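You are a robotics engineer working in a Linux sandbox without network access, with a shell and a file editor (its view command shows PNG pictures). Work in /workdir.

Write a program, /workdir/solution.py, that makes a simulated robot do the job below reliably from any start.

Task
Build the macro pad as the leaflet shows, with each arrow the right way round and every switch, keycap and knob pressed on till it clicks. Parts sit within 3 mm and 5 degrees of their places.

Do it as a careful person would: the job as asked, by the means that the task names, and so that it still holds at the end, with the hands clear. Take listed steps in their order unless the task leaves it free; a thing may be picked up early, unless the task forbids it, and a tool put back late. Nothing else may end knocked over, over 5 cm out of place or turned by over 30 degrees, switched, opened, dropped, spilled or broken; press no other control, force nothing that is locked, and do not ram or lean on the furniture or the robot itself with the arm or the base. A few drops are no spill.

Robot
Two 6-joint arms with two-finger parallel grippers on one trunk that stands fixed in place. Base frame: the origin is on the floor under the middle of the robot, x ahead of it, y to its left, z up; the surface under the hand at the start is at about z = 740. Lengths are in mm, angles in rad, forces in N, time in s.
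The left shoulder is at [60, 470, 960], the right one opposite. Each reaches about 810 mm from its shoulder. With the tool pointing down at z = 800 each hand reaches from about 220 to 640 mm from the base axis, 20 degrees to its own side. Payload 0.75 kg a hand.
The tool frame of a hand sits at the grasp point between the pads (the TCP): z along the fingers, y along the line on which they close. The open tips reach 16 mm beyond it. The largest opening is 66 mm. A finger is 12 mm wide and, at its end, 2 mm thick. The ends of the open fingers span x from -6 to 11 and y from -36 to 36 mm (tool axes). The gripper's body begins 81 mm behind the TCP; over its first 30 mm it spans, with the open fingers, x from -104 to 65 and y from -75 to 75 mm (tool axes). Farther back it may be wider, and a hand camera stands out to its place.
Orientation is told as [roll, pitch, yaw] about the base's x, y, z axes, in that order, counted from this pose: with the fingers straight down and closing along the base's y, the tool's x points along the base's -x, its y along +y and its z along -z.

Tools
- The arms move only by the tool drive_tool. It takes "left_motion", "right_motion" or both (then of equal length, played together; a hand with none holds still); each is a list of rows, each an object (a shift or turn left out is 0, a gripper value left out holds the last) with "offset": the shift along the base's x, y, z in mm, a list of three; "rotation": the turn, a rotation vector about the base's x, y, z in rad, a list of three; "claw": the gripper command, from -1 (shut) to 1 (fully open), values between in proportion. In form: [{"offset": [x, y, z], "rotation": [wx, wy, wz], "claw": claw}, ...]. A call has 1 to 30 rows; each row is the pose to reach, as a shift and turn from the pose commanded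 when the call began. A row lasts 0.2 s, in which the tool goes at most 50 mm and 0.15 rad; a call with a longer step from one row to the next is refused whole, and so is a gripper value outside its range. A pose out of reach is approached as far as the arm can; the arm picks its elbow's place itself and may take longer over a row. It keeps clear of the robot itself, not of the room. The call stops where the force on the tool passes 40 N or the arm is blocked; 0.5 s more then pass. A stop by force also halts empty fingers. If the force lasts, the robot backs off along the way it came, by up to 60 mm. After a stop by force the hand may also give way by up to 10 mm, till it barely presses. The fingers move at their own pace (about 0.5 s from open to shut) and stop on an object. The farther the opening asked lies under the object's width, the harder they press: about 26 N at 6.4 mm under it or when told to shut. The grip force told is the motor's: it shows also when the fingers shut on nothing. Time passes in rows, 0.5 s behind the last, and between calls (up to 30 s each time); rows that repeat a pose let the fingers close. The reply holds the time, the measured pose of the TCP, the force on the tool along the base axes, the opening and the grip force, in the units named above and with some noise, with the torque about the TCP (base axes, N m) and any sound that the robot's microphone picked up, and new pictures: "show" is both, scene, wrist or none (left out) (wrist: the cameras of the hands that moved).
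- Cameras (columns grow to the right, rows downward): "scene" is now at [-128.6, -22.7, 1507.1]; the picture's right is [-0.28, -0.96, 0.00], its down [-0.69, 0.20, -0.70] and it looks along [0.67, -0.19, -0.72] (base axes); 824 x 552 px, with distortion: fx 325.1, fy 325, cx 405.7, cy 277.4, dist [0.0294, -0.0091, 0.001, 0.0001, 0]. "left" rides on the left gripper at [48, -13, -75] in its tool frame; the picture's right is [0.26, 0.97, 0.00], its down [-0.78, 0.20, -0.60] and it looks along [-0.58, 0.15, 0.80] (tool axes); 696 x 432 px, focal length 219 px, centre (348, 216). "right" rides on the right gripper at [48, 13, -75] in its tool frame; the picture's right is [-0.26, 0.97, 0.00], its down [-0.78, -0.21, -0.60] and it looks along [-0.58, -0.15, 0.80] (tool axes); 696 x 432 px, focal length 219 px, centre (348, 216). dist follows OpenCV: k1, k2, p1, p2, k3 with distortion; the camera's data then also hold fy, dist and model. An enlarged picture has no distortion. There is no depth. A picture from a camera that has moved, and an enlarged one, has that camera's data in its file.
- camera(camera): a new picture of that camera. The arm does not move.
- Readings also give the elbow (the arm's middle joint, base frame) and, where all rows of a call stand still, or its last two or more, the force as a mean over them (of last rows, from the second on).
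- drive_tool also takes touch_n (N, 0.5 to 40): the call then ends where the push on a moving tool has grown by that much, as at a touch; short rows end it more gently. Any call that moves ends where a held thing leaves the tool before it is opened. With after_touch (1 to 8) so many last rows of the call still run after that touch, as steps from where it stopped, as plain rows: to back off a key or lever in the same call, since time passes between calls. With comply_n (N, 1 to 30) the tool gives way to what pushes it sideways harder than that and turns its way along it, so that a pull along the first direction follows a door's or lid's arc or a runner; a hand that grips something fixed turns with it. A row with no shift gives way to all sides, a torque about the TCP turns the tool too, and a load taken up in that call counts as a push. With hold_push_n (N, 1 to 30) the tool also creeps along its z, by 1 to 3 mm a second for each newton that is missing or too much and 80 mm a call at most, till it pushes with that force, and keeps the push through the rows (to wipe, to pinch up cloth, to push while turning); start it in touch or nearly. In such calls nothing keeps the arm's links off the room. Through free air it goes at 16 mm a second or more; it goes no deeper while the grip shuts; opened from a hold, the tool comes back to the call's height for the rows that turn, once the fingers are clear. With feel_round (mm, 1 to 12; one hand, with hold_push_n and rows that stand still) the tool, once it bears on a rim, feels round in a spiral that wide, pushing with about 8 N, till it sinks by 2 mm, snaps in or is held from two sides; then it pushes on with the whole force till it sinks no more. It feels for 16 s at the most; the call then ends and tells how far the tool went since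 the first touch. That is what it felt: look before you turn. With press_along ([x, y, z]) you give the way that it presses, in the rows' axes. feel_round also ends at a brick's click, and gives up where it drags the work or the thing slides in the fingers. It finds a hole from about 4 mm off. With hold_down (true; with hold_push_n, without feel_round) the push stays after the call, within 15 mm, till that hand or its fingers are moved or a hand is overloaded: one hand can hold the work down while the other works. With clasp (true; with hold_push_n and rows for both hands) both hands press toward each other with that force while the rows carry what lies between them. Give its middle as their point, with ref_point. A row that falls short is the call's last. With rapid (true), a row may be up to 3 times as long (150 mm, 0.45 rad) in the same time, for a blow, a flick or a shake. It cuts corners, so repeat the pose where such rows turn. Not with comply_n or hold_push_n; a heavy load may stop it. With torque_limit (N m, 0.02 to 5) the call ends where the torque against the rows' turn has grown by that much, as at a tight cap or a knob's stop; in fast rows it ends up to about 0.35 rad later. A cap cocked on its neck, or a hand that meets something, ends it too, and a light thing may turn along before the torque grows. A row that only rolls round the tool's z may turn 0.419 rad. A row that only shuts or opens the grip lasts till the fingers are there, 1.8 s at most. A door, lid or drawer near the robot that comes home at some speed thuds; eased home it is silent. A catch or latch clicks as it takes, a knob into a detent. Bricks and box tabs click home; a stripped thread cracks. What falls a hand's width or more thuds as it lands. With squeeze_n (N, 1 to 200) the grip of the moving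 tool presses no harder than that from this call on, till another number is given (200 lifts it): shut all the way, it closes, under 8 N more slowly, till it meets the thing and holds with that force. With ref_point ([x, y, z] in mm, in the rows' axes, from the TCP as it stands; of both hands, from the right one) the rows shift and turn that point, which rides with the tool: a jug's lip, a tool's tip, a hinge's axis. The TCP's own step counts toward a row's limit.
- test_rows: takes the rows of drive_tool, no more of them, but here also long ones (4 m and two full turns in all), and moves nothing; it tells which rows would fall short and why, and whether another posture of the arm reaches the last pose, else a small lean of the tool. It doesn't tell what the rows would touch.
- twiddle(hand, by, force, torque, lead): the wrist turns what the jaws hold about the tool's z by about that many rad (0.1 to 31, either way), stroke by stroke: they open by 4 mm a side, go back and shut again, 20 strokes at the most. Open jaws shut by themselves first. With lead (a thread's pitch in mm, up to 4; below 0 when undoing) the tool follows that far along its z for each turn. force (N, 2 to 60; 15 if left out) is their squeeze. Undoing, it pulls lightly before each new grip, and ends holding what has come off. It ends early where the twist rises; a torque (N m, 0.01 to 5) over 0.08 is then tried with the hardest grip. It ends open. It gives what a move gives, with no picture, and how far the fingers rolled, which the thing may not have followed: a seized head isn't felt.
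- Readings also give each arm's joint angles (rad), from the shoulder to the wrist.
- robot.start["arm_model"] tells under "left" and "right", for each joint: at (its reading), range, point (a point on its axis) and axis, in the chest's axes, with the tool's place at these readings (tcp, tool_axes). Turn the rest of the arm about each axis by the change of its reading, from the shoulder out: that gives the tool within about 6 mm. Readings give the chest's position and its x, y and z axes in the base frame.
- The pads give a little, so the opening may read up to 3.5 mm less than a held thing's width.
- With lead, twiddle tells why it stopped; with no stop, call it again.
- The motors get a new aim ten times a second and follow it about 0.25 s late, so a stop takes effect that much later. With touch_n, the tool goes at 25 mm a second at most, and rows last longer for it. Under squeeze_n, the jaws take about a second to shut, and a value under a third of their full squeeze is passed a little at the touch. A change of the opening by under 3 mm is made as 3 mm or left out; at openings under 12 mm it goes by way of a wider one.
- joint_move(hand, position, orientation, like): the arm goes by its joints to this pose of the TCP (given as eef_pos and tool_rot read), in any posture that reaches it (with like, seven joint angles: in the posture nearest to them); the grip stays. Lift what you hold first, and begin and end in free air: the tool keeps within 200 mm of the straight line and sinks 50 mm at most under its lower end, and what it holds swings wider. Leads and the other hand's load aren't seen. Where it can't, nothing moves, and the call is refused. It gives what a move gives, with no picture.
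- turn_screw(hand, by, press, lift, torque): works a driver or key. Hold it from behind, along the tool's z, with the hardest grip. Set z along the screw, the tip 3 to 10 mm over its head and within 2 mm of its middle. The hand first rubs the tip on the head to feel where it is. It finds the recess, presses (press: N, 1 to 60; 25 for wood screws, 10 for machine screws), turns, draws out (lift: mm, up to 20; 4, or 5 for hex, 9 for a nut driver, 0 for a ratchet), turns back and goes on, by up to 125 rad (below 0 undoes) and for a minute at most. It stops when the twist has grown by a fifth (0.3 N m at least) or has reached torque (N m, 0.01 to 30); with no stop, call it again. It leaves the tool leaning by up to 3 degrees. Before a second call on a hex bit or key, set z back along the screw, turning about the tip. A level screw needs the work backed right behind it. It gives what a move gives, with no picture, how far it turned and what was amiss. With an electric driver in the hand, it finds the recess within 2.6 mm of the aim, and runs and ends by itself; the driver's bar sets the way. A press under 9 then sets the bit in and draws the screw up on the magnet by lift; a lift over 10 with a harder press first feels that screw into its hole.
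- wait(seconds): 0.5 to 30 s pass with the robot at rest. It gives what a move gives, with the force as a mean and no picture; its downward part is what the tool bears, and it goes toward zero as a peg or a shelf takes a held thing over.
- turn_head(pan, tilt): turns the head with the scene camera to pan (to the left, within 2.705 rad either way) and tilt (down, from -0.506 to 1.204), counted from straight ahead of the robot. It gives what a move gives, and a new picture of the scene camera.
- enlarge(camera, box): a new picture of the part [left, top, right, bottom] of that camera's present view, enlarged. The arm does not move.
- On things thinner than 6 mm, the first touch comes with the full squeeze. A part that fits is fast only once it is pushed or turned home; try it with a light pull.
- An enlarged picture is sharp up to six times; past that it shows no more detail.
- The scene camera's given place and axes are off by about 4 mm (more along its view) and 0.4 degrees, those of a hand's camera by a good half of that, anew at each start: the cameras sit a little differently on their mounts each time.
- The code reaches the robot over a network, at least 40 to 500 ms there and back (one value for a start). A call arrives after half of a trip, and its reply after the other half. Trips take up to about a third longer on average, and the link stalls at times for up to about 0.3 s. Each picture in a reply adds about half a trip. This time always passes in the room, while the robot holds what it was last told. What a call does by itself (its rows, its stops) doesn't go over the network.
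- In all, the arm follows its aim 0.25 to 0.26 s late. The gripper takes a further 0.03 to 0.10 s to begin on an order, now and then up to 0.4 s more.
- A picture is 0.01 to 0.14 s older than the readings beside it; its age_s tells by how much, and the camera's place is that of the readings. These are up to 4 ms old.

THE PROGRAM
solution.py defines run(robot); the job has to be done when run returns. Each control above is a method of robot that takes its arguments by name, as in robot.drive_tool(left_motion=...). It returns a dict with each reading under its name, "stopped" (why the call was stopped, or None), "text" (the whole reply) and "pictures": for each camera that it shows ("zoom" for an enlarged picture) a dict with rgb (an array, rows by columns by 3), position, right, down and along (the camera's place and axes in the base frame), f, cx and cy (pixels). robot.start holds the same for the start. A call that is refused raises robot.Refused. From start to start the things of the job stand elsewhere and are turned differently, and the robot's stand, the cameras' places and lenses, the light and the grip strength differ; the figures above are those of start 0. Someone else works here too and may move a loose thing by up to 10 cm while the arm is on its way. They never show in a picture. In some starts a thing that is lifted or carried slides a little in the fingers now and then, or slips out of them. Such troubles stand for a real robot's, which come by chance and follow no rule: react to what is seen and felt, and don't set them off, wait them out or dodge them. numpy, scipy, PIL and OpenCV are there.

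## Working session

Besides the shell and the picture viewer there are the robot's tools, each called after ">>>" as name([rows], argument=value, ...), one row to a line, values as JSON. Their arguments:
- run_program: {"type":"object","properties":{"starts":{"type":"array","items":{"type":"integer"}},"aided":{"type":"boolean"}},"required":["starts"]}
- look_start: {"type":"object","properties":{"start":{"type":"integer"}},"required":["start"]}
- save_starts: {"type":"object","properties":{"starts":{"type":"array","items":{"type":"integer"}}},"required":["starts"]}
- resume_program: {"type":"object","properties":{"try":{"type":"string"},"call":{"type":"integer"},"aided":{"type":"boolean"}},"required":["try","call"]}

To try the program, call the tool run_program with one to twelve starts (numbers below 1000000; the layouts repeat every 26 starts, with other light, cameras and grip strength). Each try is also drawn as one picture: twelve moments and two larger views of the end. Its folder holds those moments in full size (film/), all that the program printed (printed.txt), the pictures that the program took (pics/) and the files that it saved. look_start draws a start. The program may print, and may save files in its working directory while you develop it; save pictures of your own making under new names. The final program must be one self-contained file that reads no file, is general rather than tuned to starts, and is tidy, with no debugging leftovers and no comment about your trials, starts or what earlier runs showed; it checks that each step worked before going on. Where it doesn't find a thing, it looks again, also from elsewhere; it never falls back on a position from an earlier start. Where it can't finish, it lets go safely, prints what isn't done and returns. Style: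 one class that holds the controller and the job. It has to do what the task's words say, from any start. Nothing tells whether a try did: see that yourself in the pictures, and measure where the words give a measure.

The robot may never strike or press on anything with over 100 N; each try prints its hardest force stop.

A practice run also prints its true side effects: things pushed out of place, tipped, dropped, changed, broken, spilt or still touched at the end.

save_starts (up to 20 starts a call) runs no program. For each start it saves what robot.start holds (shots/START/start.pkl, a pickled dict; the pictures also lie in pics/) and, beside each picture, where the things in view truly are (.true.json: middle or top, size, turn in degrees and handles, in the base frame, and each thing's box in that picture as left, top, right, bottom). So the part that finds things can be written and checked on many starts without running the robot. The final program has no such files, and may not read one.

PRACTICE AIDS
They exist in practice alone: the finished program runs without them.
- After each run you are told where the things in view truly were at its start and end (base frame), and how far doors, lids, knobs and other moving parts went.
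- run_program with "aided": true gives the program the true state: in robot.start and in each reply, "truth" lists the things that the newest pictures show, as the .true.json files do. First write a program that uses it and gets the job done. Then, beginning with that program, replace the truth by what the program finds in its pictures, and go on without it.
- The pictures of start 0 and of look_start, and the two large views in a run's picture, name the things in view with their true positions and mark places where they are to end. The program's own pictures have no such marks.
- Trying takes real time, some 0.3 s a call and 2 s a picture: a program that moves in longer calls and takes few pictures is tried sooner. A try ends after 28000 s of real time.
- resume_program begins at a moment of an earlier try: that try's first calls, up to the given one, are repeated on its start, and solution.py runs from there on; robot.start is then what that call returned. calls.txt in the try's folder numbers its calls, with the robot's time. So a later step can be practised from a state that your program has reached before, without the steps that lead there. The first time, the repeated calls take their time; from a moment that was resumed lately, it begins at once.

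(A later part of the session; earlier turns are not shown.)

```bash
cd /workdir && sed -n 520,1060p solution.py
```

```text
def shrunk(view, factor):
    if ("shrunk", factor) not in view.cues:
        rgb = cv2.resize(view.rgb, None, fx=1 / factor, fy=1 / factor, interpolation=cv2.INTER_AREA)
        view.cues["shrunk", factor] = Record(rgb=rgb, frame=view.frame, f=view.f / factor, cues={}, known=view.known,
                                             middle=(view.middle + 0.5) / factor - 0.5)
    small = view.cues["shrunk", factor]
    small.screens = view.screens
    return small


def edge_map(view, cue, sector, border):
    """How well each pixel suits an edge of this cue whose normal points into one of 16 sectors."""
    key = ("map", cue, sector, border)
    if key not in view.cues:
        image = cue_image(view, cue, 0.7)
        right, down = np.cos(sector * np.pi / 8), np.sin(sector * np.pi / 8)
        slope_right, slope_down = (cv2.Sobel(image, cv2.CV_32F, *order) / 4 for order in ((1, 0), (0, 1)))
        across, along = right * slope_right + down * slope_down, right * slope_down - down * slope_right
        if CUES[cue] == "any":
            strength = 0.6 * (norm(across) - norm(along))
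        elif CUES[cue] == "stripe":
            strength = 2 * (image - cv2.GaussianBlur(image, (0, 0), 2))
        else:
            strength = across - np.abs(along)
        strength = np.maximum(strength, 0) * unexplained(view)
        merit = cv2.GaussianBlur(cv2.dilate(strength / (strength + 0.15), np.ones((2, 2))), (0, 0), 0.7)
        view.cues[key] = np.pad(merit.astype(np.float32), border)
    return view.cues[key]


# ---------------------------------------------------------------- the arms' kinematics

def arm_of(model, chest):
    """The six joints of an arm in the base frame, with the tool's pose at the model's joint angles."""
    used = [index for index, (low, high) in enumerate(model["range"]) if high > low]
    points, axes = apply(chest, model["point"])[used], np.array(model["axis"])[used] @ chest[:3, :3].T
    tool = np.eye(4)
    tool[:3, :3] = Rotation.from_matrix(np.array(model["tool_axes"]).T).as_matrix()
    tool[:3, 3] = model["tcp"]
    tool = chest @ tool
    links = norm(np.diff([points[1], points[2], points[4], tool[:3, 3]], axis=0))
    arm = Record(points=points, axes=axes / norm(axes)[:, None], tool=tool, shoulder=points[1], links=links,
                 at=np.array(model["at"])[used])
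    arm.zero = arm.at[:5] - bends(arm, tool)
    return arm


def chain(arm, angles):
    """The tool's pose at these joint angles, and its shift and turn per radian of each joint."""
    frame, points, axes = np.eye(4), [], []
    for point, axis, angle in zip(arm.points, arm.axes, angles - arm.at):
        points.append(apply(frame, point))
        axes.append(frame[:3, :3] @ axis)
        turn = pose(turn=axis * angle)
        turn[:3, 3] = point - turn[:3, :3] @ point
        frame = frame @ turn
    tool = frame @ arm.tool
    return tool, np.c_[np.cross(axes, tool[:3, 3] - points), axes].T


def wrist_of(arm, tool):
    """The wrist's middle as seen from the shoulder."""
    return tool[:3, 3] - arm.links[2] * tool[:3, 2] - arm.shoulder


def bends(arm, tool):
    """The first five joint angles, up to constants, from the triangle of shoulder, elbow and wrist."""
    upper, lower, _ = arm.links
    wrist = wrist_of(arm, tool)
    span = min(norm(wrist), upper + lower - 1)
    bearing, slope = np.arctan2(wrist[1], wrist[0]), np.arcsin(wrist[2] / norm(wrist))
    rise = slope + np.arccos((upper ** 2 + span ** 2 - lower ** 2) / (2 * upper * span))
    fall = slope - np.arccos((lower ** 2 + span ** 2 - upper ** 2) / (2 * lower * span))
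    ahead, left, up = tool[:3, 2] @ (flat(0, 0, 0, bearing) @ pose(turn=(0, -fall, 0)))[:3, :3]
    side = np.sign(arm.axes[0, 2])
    twist, pitch = np.arctan2(left, -up), np.arccos(np.clip(ahead, -1, 1))
    return np.array([side * bearing, -rise, rise - fall, side * twist, pitch])


def solve(arm, tool):
    """The joint angles for a pose of the tool, with the elbow up."""
    angles = np.r_[bends(arm, tool) + arm.zero, 0.0]
    reached, slopes = chain(arm, angles)
    angles[5] = gap(reached, tool)[3:] @ slopes[3:, 5]
    scale = np.array([1, 1, 1, 200, 200, 200.0])
    for _ in range(2):
        reached, slopes = chain(arm, angles)
        slopes = slopes * scale[:, None]
        step = np.linalg.solve(slopes.T @ slopes + 4 * np.eye(6), slopes.T @ (gap(reached, tool) * scale))
        angles = angles + np.clip(step, -0.02, 0.02)
    return angles


# ---------------------------------------------------------------- finding things on the bench

BENCH_CORNER, BENCH_CELLS, CELL = np.array([220.0, -480.0]), (340, 480), 2.0
ALL_CELLS = np.moveaxis(np.indices(BENCH_CELLS), 0, -1)
RESTING_TILTS = {"switch": (0, 1.4, 1.57, 1.78, 2.55, np.pi), "cap": (0, 1.69, np.pi), "knob": (0, 1.55, np.pi)}


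def bench_points(cells, height):
    cells = np.asarray(cells, float)
    return np.concatenate([BENCH_CORNER + CELL * cells, np.full(cells.shape[:-1] + (1,), height)], -1)


def bench_cells(points):
    cells = np.clip(np.rint((points[..., :2] - BENCH_CORNER) / CELL), 0, np.subtract(BENCH_CELLS, 1)).astype(int)
    return cells[..., 0], cells[..., 1]


def bench_pixels(view, height):
    return project(view, bench_points(ALL_CELLS, height)).astype(np.float32)


def disc(radius):
    return cv2.getStructuringElement(cv2.MORPH_ELLIPSE, (2 * round(radius / CELL) + 1,) * 2)


def grown(mask, radius):
    return cv2.dilate(mask.astype(np.uint8), disc(radius)) > 0


def share_within(mask, radius, beyond=0):
    """For each cell, the share of the mask in a disc or a ring round it."""
    window = disc(radius).astype(np.float32)
    if beyond:
        window -= np.pad(disc(beyond), (len(window) - len(disc(beyond))) // 2)
    return cv2.filter2D(mask.astype(np.float32), -1, window / window.sum(), borderType=cv2.BORDER_CONSTANT)


def bench_map(view, height):
    """A view laid out from above on a level: its tints and brightness, gauged by the wood's, and where wood shows."""
    pixels = bench_pixels(view, height)
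    logs = cv2.remap(cue_image(view, 0, 1.3), pixels, None, cv2.INTER_LINEAR)
    seen = inside(view, pixels, 2) & (logs[..., 1] > 2.7)
    offset = logs[..., ::2] - logs[..., 1:2] - TINTS["wood"]
    for radius in (0.2, 0.12):
        wooden = seen & (norm(offset) < radius)
        offset -= np.median(offset[wooden], 0)
    light = logs[..., 1] - np.median(logs[wooden, 1])
    wooden = seen & (offset[..., 1] > -0.3) & (offset[..., 1] < 0.14) & (np.abs(offset[..., 0]) < 0.2) & (light > -0.9)
    redness = share_within(np.where(wooden, offset @ (1, 0.45), 0), 6) / np.maximum(share_within(wooden, 6), 0.3)
    return Record(tint=offset + TINTS["wood"], light=light, seen=seen, wood=wooden, bare=wooden & (redness < 0.035),
                  height=height)


def tinted(bench, name, radius):
    return bench.seen & (norm(bench.tint - TINTS[name]) < radius)


def peaks_of(bench, merit, least, count, apart):
    peaks = []
    while len(peaks) < count and merit.max() > least:
        row, column = np.unravel_index(merit.argmax(), merit.shape)
        peaks.append((bench_points((row, column), bench.height), merit.max()))
        cv2.circle(merit, (int(column), int(row)), int(apart / CELL), 0, -1)
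    return peaks


def small_merits(bench, thing, upright):
    """How much of a small part's colours shows round each cell; an upright switch shows its red stem."""
    grey = tinted(bench, "grey", 0.14) & (bench.light < 0.2) & ~bench.wood
    red = bench.seen & (bench.tint[..., 0] > 0.42) & (bench.tint[..., 1] > -0.45)
    stems = cv2.dilate(share_within(red, 4), disc(6))
    if thing.kind == "switch" and upright:
        return share_within(grey, 8) * np.minimum(8 * stems, 1)
    if thing.kind == "switch":
        return share_within(bench.seen & (bench.light < -0.7) & ~tinted(bench, "case", 0.2), 8)
    if thing.name == "silver":
        return share_within(grey, 8) * (stems < 0.03)
    return share_within(tinted(bench, thing.name, 0.3), 8)


def small_leads(bench, thing, known):
    """Places where an upright small part's colours show, with bare bench or known things round them."""
    apart = share_within(bench.wood | known, 26, 18) > 0.65
    return peaks_of(bench, small_merits(bench, thing, True) * apart * ~known, 0.3, 12, 14)


def stray_leads(bench, thing, known, near):
    """Small patches of a part's colours, wherever they lie; those near a place come first."""
    merit = small_merits(bench, thing, False) * ~known
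    merit = np.maximum(merit - 2 * share_within(merit > 0.3, 26, 18), 0)
    distance = norm(bench_points(ALL_CELLS, 0)[..., :2] - near[:2])
    return peaks_of(bench, merit * (merit > 0.2) * (distance < 330) / (1 + distance / 150), 0, 8, 24)


def large_leads(bench, thing):
    """Middles and directions at which a large part's outline holds its colour, and what lies round it does not."""
    if thing.kind == "plate":
        mask = tinted(bench, "grey", 0.12) & (bench.light > 0.1)
    else:
        mask = tinted(bench, thing.kind, 0.24)
    window, yaws, merits = CELL * (np.moveaxis(np.indices((101, 101)), 0, -1) - 50), np.arange(24) * np.pi / 24, []
    for yaw in yaws:
        depth = np.min(thing.boxes[0, 3:5] - np.abs(window @ flat(0, 0, 0, yaw)[:2, :2]), -1)
        within, around = (depth > 0) & ((depth < 8) | (thing.kind != "case")), np.abs(depth + 14) < 4
        weights = within / within.sum() - 2 * around / around.sum()
        merits.append(cv2.filter2D(mask.astype(np.float32), -1, weights, borderType=cv2.BORDER_CONSTANT))
    best, merit = yaws[np.argmax(merits, 0)], np.max(merits, 0)
    peaks = peaks_of(bench, merit, max(0.6 * merit.max(), 0.15), 12, 36)
    return [(place, best[bench_cells(place)]) for place, _ in peaks]


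def fit_on_level(view, shape, starts, reach, spread, keep):
    """The best fit near any of some poses, all of one height, that may be `reach` mm off."""
    scale, height = view.f / norm(starts[0][:3, 3] - view.frame[:3, 3]), starts[0][2, 3]
    results = [Record(frame=starts[0], score=0.0)]
    for start in search(view, shape, starts, reach * scale, int(1 + reach * scale / 15), keep):
        start[:3, 3] = on_level(view, project(view, start[:3, 3]), height)
        results.append(fit([view], shape, start, spread, (8, 5, 3) if reach * scale > 15 else (5, 3)))
    return max(results, key=lambda found: found.score)


def fit_small(view, thing, place, merit):
    """The best sighting of a small part at a lead of some merit."""
    starts = [flat(*place[:2], TABLE, yaw) for yaw in np.arange(0, 2 * np.pi / thing.symmetry - 0.01, np.pi / 8)]
    part = cropped(view, place + block(50, 50, -10, 10), 8)
    found = fit_on_level(part, thing.shape, starts, 7, [5, 5, 0.1, 0.002, 0.002, 0.3], 6)
    found.score *= min(1.0, 0.3 + merit)
    return found


def evidence(found):
    """How much speaks for a fit: edges that match, the less so if one of the part's colours is lacking."""
    return max(found.score - 0.25, 0) * found.count * (0.4 if found.lacking else 1)


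def fit_stray(view, thing, place, levels):
    """The likeliest ways in which a small part lies near a place: as it can rest on some levels, or any way."""
    def turned(tilt, heading, spin=0.0):
        return flat(*place, heading) @ pose(turn=(0, tilt, 0)) @ flat(*-thing.boxes[0, :3], spin)

    results, reach = [], 20 * view.f / norm(place - view.frame[:3, 3])
    for level, tilt in itertools.product(levels, RESTING_TILTS[thing.kind]):
        height = level + turned(tilt, 0)[2, 3] - apply(turned(tilt, 0), thing.shape.corners)[:, 2].min()
        starts = [turned(tilt, heading) for heading in np.arange(24) * np.pi / 12]
        for start in search(view, thing.shape, [raised(start, height - start[2, 3]) for start in starts], reach, 3, 4):
            start[:3, 3] = on_level(view, project(view, start[:3, 3]), height)
            results.append(fit([view], thing.shape, start, [4, 4, 0.4, 0.02, 0.02, 0.2], (10, 6, 3)))
            results[-1].resting = True
    for tilt in np.linspace(0, np.pi, 9):
        starts = [turned(tilt, heading, spin) for spin in np.arange(1 if thing.kind == "knob" else 4) * np.pi / 8
                  for heading in np.linspace(0, 2 * np.pi, max(round(16 * np.sin(tilt)), 4), endpoint=False)]
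        for start in search(view, thing.shape, starts, reach, 3, 3):
            results.append(fit([view], thing.shape, start, [4, 4, 4, 0.2, 0.2, 0.2], (12, 8, 5, 3)))
            results[-1].resting = False
    kept = []
    for found in sorted(results, key=lambda found: -evidence(found) * (1.5 if found.resting else 1)):
        if all(norm(gap(found.frame, other.frame)[:3]) > 5 or found.frame[:3, 2] @ other.frame[:3, 2] < 0.97
               for other in kept):
            kept.append(found)
    return kept


def fit_large(view, thing, place, yaw):
    """The best sighting at a lead of the case, which stands on the bench, or of a part that may lie on something."""
    if thing.kind == "case":
        spread = [9, 9, 0.1, 0.002, 0.002, 0.1]
        starts = [flat(*place[:2], TABLE, yaw + skew) for skew in np.linspace(-0.2, 0.2, 9)]
    else:
        spread = [9, 9, 5, 0.2, 0.2, 0.1]
        starts = [flat(*place, yaw + skew) @ pose(turn=(roll, pitch, 0))
                  for skew in np.linspace(-0.16, 0.16, 5) for roll in (-0.3, 0, 0.3) for pitch in (-0.18, 0, 0.18)]
    part = cropped(view, place + block(190, 190, -15, 25), 8)
    return max((fit_on_level(part, thing.shape, [start @ flat(0, 0, 0, turn) for start in starts], 16, spread, 4)
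                for turn in (0, np.pi)), key=lambda found: found.score)


def distinct(sightings):
    """The sightings that are not of the same thing, the best first."""
    kept = []
    for found in sorted(sightings, key=lambda found: -found.score):
        if all(norm(gap(found.frame, other.frame)[:3]) > 12 for other in kept):
            kept.append(found)
    return kept


def covered(view, height, bodies):
    """The cells of a level that these bodies (sets of points) hide in a view, with a margin."""
    mask = np.zeros(view.rgb.shape[:2], np.uint8)
    for points in bodies:
        cv2.fillConvexPoly(mask, cv2.convexHull(project(view, points).astype(np.int32)), 1)
    return cv2.remap(mask, bench_pixels(view, height), None, cv2.INTER_NEAREST) > 0


def clutter_of(bench, known, eye):
    """A guess at the height of all that is neither bare bench nor a part, from how much of the bench it hides."""
    other = (~bench.bare & ~grown(known, 4)).astype(np.uint8)
    wooden = cv2.morphologyEx(other & bench.wood, cv2.MORPH_OPEN, disc(4))
    other = cv2.morphologyEx(other & ~bench.wood, cv2.MORPH_OPEN, np.ones((2, 2)))
    other = cv2.morphologyEx(other, cv2.MORPH_CLOSE, disc(4)) > 0
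    solid, utmost = other & bench.seen, np.zeros(BENCH_CELLS)
    for height in range(5, 200, 5):
        ray = bench_points(ALL_CELLS, TABLE + height) - eye
        solid &= (other & bench.seen)[bench_cells(eye + ray * (eye[2] - TABLE) / (eye[2] - TABLE - height))]
        utmost += 5 * solid
    runs = np.cumsum((~other).ravel("F") | (np.arange(other.size) % len(other) == 0)).reshape(other.shape, order="F")
    peaks = np.zeros(runs.max() + 1)
    np.maximum.at(peaks, runs, utmost)
    heights = np.maximum(np.minimum(0.5 * peaks[runs], utmost), 12) * other
    return np.maximum(heights, 18 * grown(wooden, 10)).astype(np.float32)


# ---------------------------------------------------------------- grasps, reach and room

TILTS = 0.15 * np.arange(-6, 5)
# Costs in planning: of putting a thing down on its way, of each radian it stays tilted, and of the impossible.
DETOUR, RIGHTING, OUT_OF_REACH = 4.0, 15.0, 1000.0
HAND_BODY = np.array([(side * (35 - 0.2 * abs(y)), y, -81) for side in (1, -1) for y in range(-75, 76, 25)]
                     + [(x, y, z) for x, z in ((45, -71), (65, -78), (-58, -81), (-81, -81), (-104, -81))
                        for y in (-28, 0, 28)])


def grasp_pose(x, y, z, yaw, tilt, lean=0.0):
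    """The tool's pose with the spot between its fingertips at a place; it tilts about the line on which they close."""
    slant = pose(turn=(0, tilt, 0)) @ pose(turn=(lean, 0, 0))
    return flat(x, y, z, yaw) @ slant @ DOWNWARD @ flat(-3, 0, 2.5 - FINGERTIP)


def grasps_at(places, low):
    """Poses of the tool on a part for each place (x, y, yaw) and each tilt, the fingertips' lowest corner at `low`."""
    return np.array([[grasp_pose(x, y, low + 4.6 * abs(np.sin(tilt)) + 2.5 * np.cos(tilt), yaw, tilt) for tilt in TILTS]
                     for x, y, yaw in places])


def all_round(count, x=0.0, y=0.0):
    return [(x, y, yaw) for yaw in np.arange(count) * 2 * np.pi / count]


def kind(boxes, widths, grasps, scores, symmetry=1, drop=0.0, lean=0.0):
    """Boxes are given as middle, half size and rounding; `widths` are the part's at its grasps and the least opening
    that a grip on it can read; `scores` are what a sighting needs from afar and from close by. A part that snaps on
    is tipped by `lean` to find its seat, and then sinks by `drop`."""
    return dict(boxes=np.array(boxes, float), width=widths[0], least=widths[1], grasps=grasps, far_score=scores[0],
                near_score=scores[1], symmetry=symmetry, drop=drop, lean=lean)


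CASE_WALLS = [place for side in (1, -1) for turn in (0, np.pi)
              for place in ((side * 65.8, 0, turn + np.pi / 2), (-23, side * 31.8, turn))]
SHAFTS = all_round(12, *KNOB_SPOTS["gold"]) + all_round(12, *KNOB_SPOTS["silver"])
KINDS = {
    "case": kind([(0, 0, 10.3, 69.3, 35.3, 10.3, 0), (0, -37, 6, 30, 3, 6, 0)], widths=(7, 3.5),
                 grasps=grasps_at(CASE_WALLS, 14.4), scores=(0.36, 0.44)),
    "board": kind([(0, 0, 1, 62, 28, 1, 0), (40, 0, 9.3, 6, 19.5, 9.3, 0)], widths=(6, 3),
                  grasps=grasps_at(SHAFTS, 9.6), scores=(0.42, 0.52)),
    "plate": kind([(0, 0, 2.5, 62, 28, 2.5, 0)], widths=(56, 50),
                  grasps=grasps_at(all_round(2), 0.6), scores=(0.45, 0.55)),
    "switch": kind([(0, 0, 5.8, 7.3, 7.3, 5.8, 0)], widths=(13.5, 8),
                   grasps=grasps_at(all_round(4), 7.0), scores=(0.45, 0.42), symmetry=4, drop=5.0, lean=0.14),
    "cap": kind([(0, 0, 5.6, 8.5, 8.5, 5.6, 2.4)], widths=(18, 8.5),
                grasps=grasps_at(all_round(4), 2.6), scores=(0.5, 0.48), symmetry=4, drop=2.9, lean=0.14),
    "knob": kind([(0, 0, 7.8, 9.5, 9.5, 7.8, 9.5)], widths=(19, 13),
                 grasps=grasps_at(all_round(16), 4.5), scores=(0.44, 0.36), symmetry=16, drop=10.0, lean=0.3),
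}
SLANTS = np.array(list(itertools.product(np.arange(48) * np.pi / 24, TILTS, (0, -0.15, 0.15, -0.3, 0.3))))
SLANTED_TOOLS = np.array([grasp_pose(0, 0, 0, *slant) for slant in SLANTS])
TILTED_TOOLS = np.array([grasp_pose(0, 0, 0, 0, tilt) for tilt in TILTS])


def strain(arm, tools, lean=0.0, caution=1.0):
    """How awkward poses are for an arm: stretched out, with the wrist straight, or rolled near its stop."""
    upper, lower, hand = arm.links
    along, closing, tip = tools[..., :3, 2], tools[..., :3, 1], tools[..., :3, 3] - arm.shoulder
    cost = 0.0
    for angle in {0.0, lean}:
        outward = tip * [1, 1, 0] / norm(tip[..., :2])[..., None]
        ahead = np.sum(along * outward, -1, keepdims=True)
        pointing = along + (np.cos(angle) - 1) * (ahead * outward + along * UP) \
            + np.sin(angle) * (ahead * UP - along[..., 2:] * outward)
        wrist = tip - hand * pointing
        span = norm(wrist)
        bend = np.arccos(np.minimum((lower ** 2 + span ** 2 - upper ** 2) / (2 * lower * span), 1))
        fall = np.arcsin(wrist[..., 2] / span) - bend
        forearm = wrist * [1, 1, 0] * (np.cos(fall) / norm(wrist[..., :2]))[..., None] + np.sin(fall)[..., None] * UP
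        hinge = np.cross(forearm, pointing)
        pitch = np.arctan2(norm(hinge), np.sum(forearm * pointing, -1))
        roll, twist = (np.arccos(np.clip(np.sum(hinge * axis, -1) / np.maximum(norm(hinge), 1e-6), -1, 1))
                       for axis in (closing, np.cross(UP, outward)))
        spare = upper + lower - span
        awkward = np.maximum((80 - spare) / 30, 0) ** 2 + np.maximum((0.65 - pitch) / 0.18, 0) ** 2 + (roll / 3) ** 2
        possible = (spare > 8 + 8 * caution) & (span > 230) & (pitch > 0.2 + 0.12 * caution) \
            & (roll < 2.95 - 0.12 * caution) & (twist < 2.0)
        cost = np.maximum(cost, np.where(possible, awkward, OUT_OF_REACH))
    return cost


def hand_points(opening):
    """Points on the fingers and, last, on the gripper's body, in the tool frame."""
    fingers = [(x, side * (opening / 2 + depth), FINGERTIP - up)
               for side in (1, -1) for up in (0, 5, 10, 16, 24, 34, 46, 66)
               for x in np.linspace(-1.4 - 0.35 * up, 8.5 + 0.28 * up, 3) for depth in (0.1 * up, 1.4 + 0.4 * up)]
    return np.r_[fingers, HAND_BODY]


def distance_to(points, boxes):
    """From points to the nearest of some boxes."""
    rounding = boxes[:, 6]
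    beyond = np.abs(points[..., None, :] - boxes[:, :3]) - boxes[:, 3:6] + rounding[:, None] * [1, 1, 0]
    sideways = norm(np.maximum(beyond[..., :2], 0)) - rounding
    return np.hypot(np.maximum(sideways, 0), np.maximum(beyond[..., 2], 0)).min(-1)


def crowding(tools, opening, things, clutter):
    """How near the hand comes to things, to other clutter and, with its body, to the bench."""
    points = apply_each(tools, hand_points(opening))
    clear = np.minimum(points[..., -len(HAND_BODY):, 2].min(-1) - TABLE - 14, 9)
    for thing in things:
        clear = np.minimum(clear, distance_to(apply(inverse(thing.frame), points), thing.boxes).min(-1))
    cost = 3 * np.maximum((6 - clear) / 4, 0) ** 2 + 30 * (clear < 0.4)
    for radius, weight in ((0, 8), (6, 2), (14, 0.7)):
        heights = cv2.dilate(clutter, disc(radius))[bench_cells(points)]
        intrusion = np.where(heights > 0, TABLE + heights + 2 + radius / 2 - points[..., 2], 0).max(-1)
        cost = cost + weight * np.clip(intrusion / 10, 0, 4)
    return cost


def middle_of(thing, frame):
    return apply(frame, thing.boxes[0, :3])


def upright_on_bench(frame):
    return tilt_of(frame) < 0.2 and frame[2, 3] < TABLE + 7


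def footprint(boxes):
    """Points all over the ground plan of some boxes."""
    return np.array([(x + a, y + b, 0) for x, y, _, long, wide, _, _ in boxes
                     for a in np.linspace(-long, long, int(long / 5) + 2)
                     for b in np.linspace(-wide, wide, int(wide / 5) + 2)])


def room_map(things, clutter, front):
    """For each cell of the bench, the distance to the nearest thing, clutter or the bench's front."""
    taken = (clutter > 0).astype(np.uint8)
    taken[:int((front - BENCH_CORNER[0]) / CELL)] = 1
    for thing in things:
        rows, columns = bench_cells(apply(thing.frame, footprint(thing.boxes)))
        cv2.fillConvexPoly(taken, cv2.convexHull(np.c_[columns, rows].astype(np.int32)), 1)
    return CELL * cv2.distanceTransform(1 - taken, cv2.DIST_L2, 5)


def level_frames(places, yaws):
    frames = np.tile(np.eye(4), (len(places), 1, 1))
    frames[:, :3, :3] = Rotation.from_rotvec(np.outer(yaws, UP)).as_matrix()
    frames[:, :3, 3] = places
    return frames


# ---------------------------------------------------------------- the controller and the job

# The soft joints: stiffness (N mm / rad), and how far (rad) weight and friction hold each one back.
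STIFFNESS = np.array([45.0, 260.0, 230.0, 13.0, 120.0, 10.0]) * 1000
SAG = np.array([0.0, 0.018, 0.014, 0.025, 0.0, 0.0])
FRICTION = np.array([0.0015, 0.007, 0.007, 0.0015, 0.004, 0.0025])
LOAD_FRICTION = np.array([0.0, 0.007, 0.001, 0.0, 0.0, 0.0])
SLIDING_FORCE = 2.0

# Deviations of an arm's errors, of the head's, and of a part in the fingers; then covariances of sightings.
ARM_DOUBT = np.array([0.012, 0.02, 0.02, 0.04, 0.04, 0.07, 0.01, 0.01, 1.2])
HEAD_DOUBT = np.array([4, 4, 4, 0.007, 0.007, 0.007])
HOLD_DOUBT, SLIDE_DOUBT = np.array([1.0, 0.4, 0.5, 0.015, 0.03, 0.015]), np.array([3.0, 0.5, 3.0, 0.04, 0.2, 0.1])
SIGHT_DOUBT = np.diag(np.array([0.35, 0.35, 0.35, 0.004, 0.004, 0.002]) ** 2)
WIDER_DOUBT = np.diag(np.array([2.0, 2.0, 2.0, 0.025, 0.025, 0.01]) ** 2)
STRAY_DOUBT = np.diag(np.array([1.5, 1.5, 1.5, 0.03, 0.03, 0.03]) ** 2)

# The first looks of a hand differ in posture: reach, height, turn and tilt of the tool, and the picture's margin.
GAUGING_VIEWS = (500, 130, 0.0, 0.0, 45), (550, 100, 0.7, -0.15, 25), (520, 110, -0.7, -0.3, 25)


class Mishap(Exception):
    """A step did not work out; the robot takes a fresh look and plans anew."""


class MacroPadBuilder:
    """Sees, plans and moves. A thing's `frame` is None while it is held, built in or not found."""

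    def __init__(self, robot):
        self.robot, self.chance, self.snapped = robot, np.random.default_rng(0), False
        self.errors, self.doubt, self.things = np.zeros(0), np.zeros((0, 0)), []
        self.clutter, self.fixtures = np.zeros(BENCH_CELLS, np.float32), np.zeros(BENCH_CELLS, bool)
        self.overview, self.front, self.station = None, None, None
        self.failed_grasps, self.last_places, self.fallen = [], {}, False
        self.met, self.upset = set(), set()
        start = robot.start
        chest = pose(start["chest position"], turn_of(np.array(start["chest axes"]).T))
        self.head = Record(name="scene", slot=self.new_slot(HEAD_DOUBT))
        self.hands = [Record(name=name, arm=arm_of(start["arm_model"][name], chest), slot=self.new_slot(ARM_DOUBT),
                             lag=np.zeros(6), slip=np.zeros(6), load=None, parked=False) for name in ("left", "right")]
        self.read(start)
        for hand in self.hands:
            hand.lens = view_of(start["pictures"][hand.name])
            hand.told_mount = hand.mount = inverse(hand.reading) @ hand.lens.frame
        self.pad = self.new_thing("case", "case", case_shape(), None)
        self.board = self.new_thing("board", "board", board_shape(), flat(0, 0, CASE_FLOOR))
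        self.plate = self.new_thing("plate", "plate", plate_shape(), flat(0, 0, BOARD_TOP))
        switches = [self.new_thing("switch", "switch", switch_shape(), flat(*spot, BOARD_TOP)) for spot in KEY_SPOTS]
        caps = [self.new_thing(colour, "cap", cap_shape(colour), flat(*spot, CAP_SEAT))
                for colour, spot in zip(CAP_MARKS, KEY_SPOTS)]
        knobs = [self.new_thing(colour, "knob", knob_shape(), flat(*spot, KNOB_SEAT))
                 for colour, spot in KNOB_SPOTS.items()]
        for cap in caps:
            cap.symmetry = 4 if CAP_MARKS[cap.name] in ("dot", "square") else 1
        self.steps = [[self.board], [self.plate], switches, caps[1::3], caps[::3] + caps[2::3], knobs]

    # ------------------------------------------------------------ what the robot believes

    def new_slot(self, deviations):
        slot = slice(len(self.errors), len(self.errors) + len(deviations))
        self.errors, self.doubt = np.pad(self.errors, (0, len(deviations))), np.pad(self.doubt, (0, len(deviations)))
        self.doubt[slot, slot] = np.diag(np.square(deviations))
        return slot

    def new_thing(self, name, sort, shape, seat):
        thing = Record(name=name, kind=sort, shape=shape, seat=seat, frame=None, checked=False, standing=False,
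                       seated=False, presses=0, misses=[], slot=self.new_slot(np.ones(6)), **KINDS[sort])
        self.things.append(thing)
        return thing

    def believe(self, thing, frame, deviations):
        thing.frame, thing.checked = frame, False
        self.doubt[thing.slot, :] = self.doubt[:, thing.slot] = 0
        self.loosen(thing, deviations)

    def believe_on_bench(self, thing, place, yaw, place_doubt, yaw_doubt):
        self.believe(thing, flat(*place[:2], TABLE, yaw), [place_doubt, place_doubt, 0.2, 0.002, 0.002, yaw_doubt])

    def loosen(self, thing, deviations):
        self.doubt[thing.slot, thing.slot] += np.diag(np.square(deviations))

    def read(self, reply):
        for hand in self.hands:
            turn = Rotation.from_euler("xyz", reply[hand.name + "_tool_rot"]).as_rotvec()
            hand.reading = pose(reply[hand.name + "_eef_pos"], turn) @ DOWNWARD
            hand.angles = solve(hand.arm, hand.reading)
            hand.opening = reply[hand.name + "_opening"]
            hand.force = np.array(reply[hand.name + "_contact_force"])
            hand.joints = list(reply[hand.name + "_joint angles"])
        return self.listen(reply)
```

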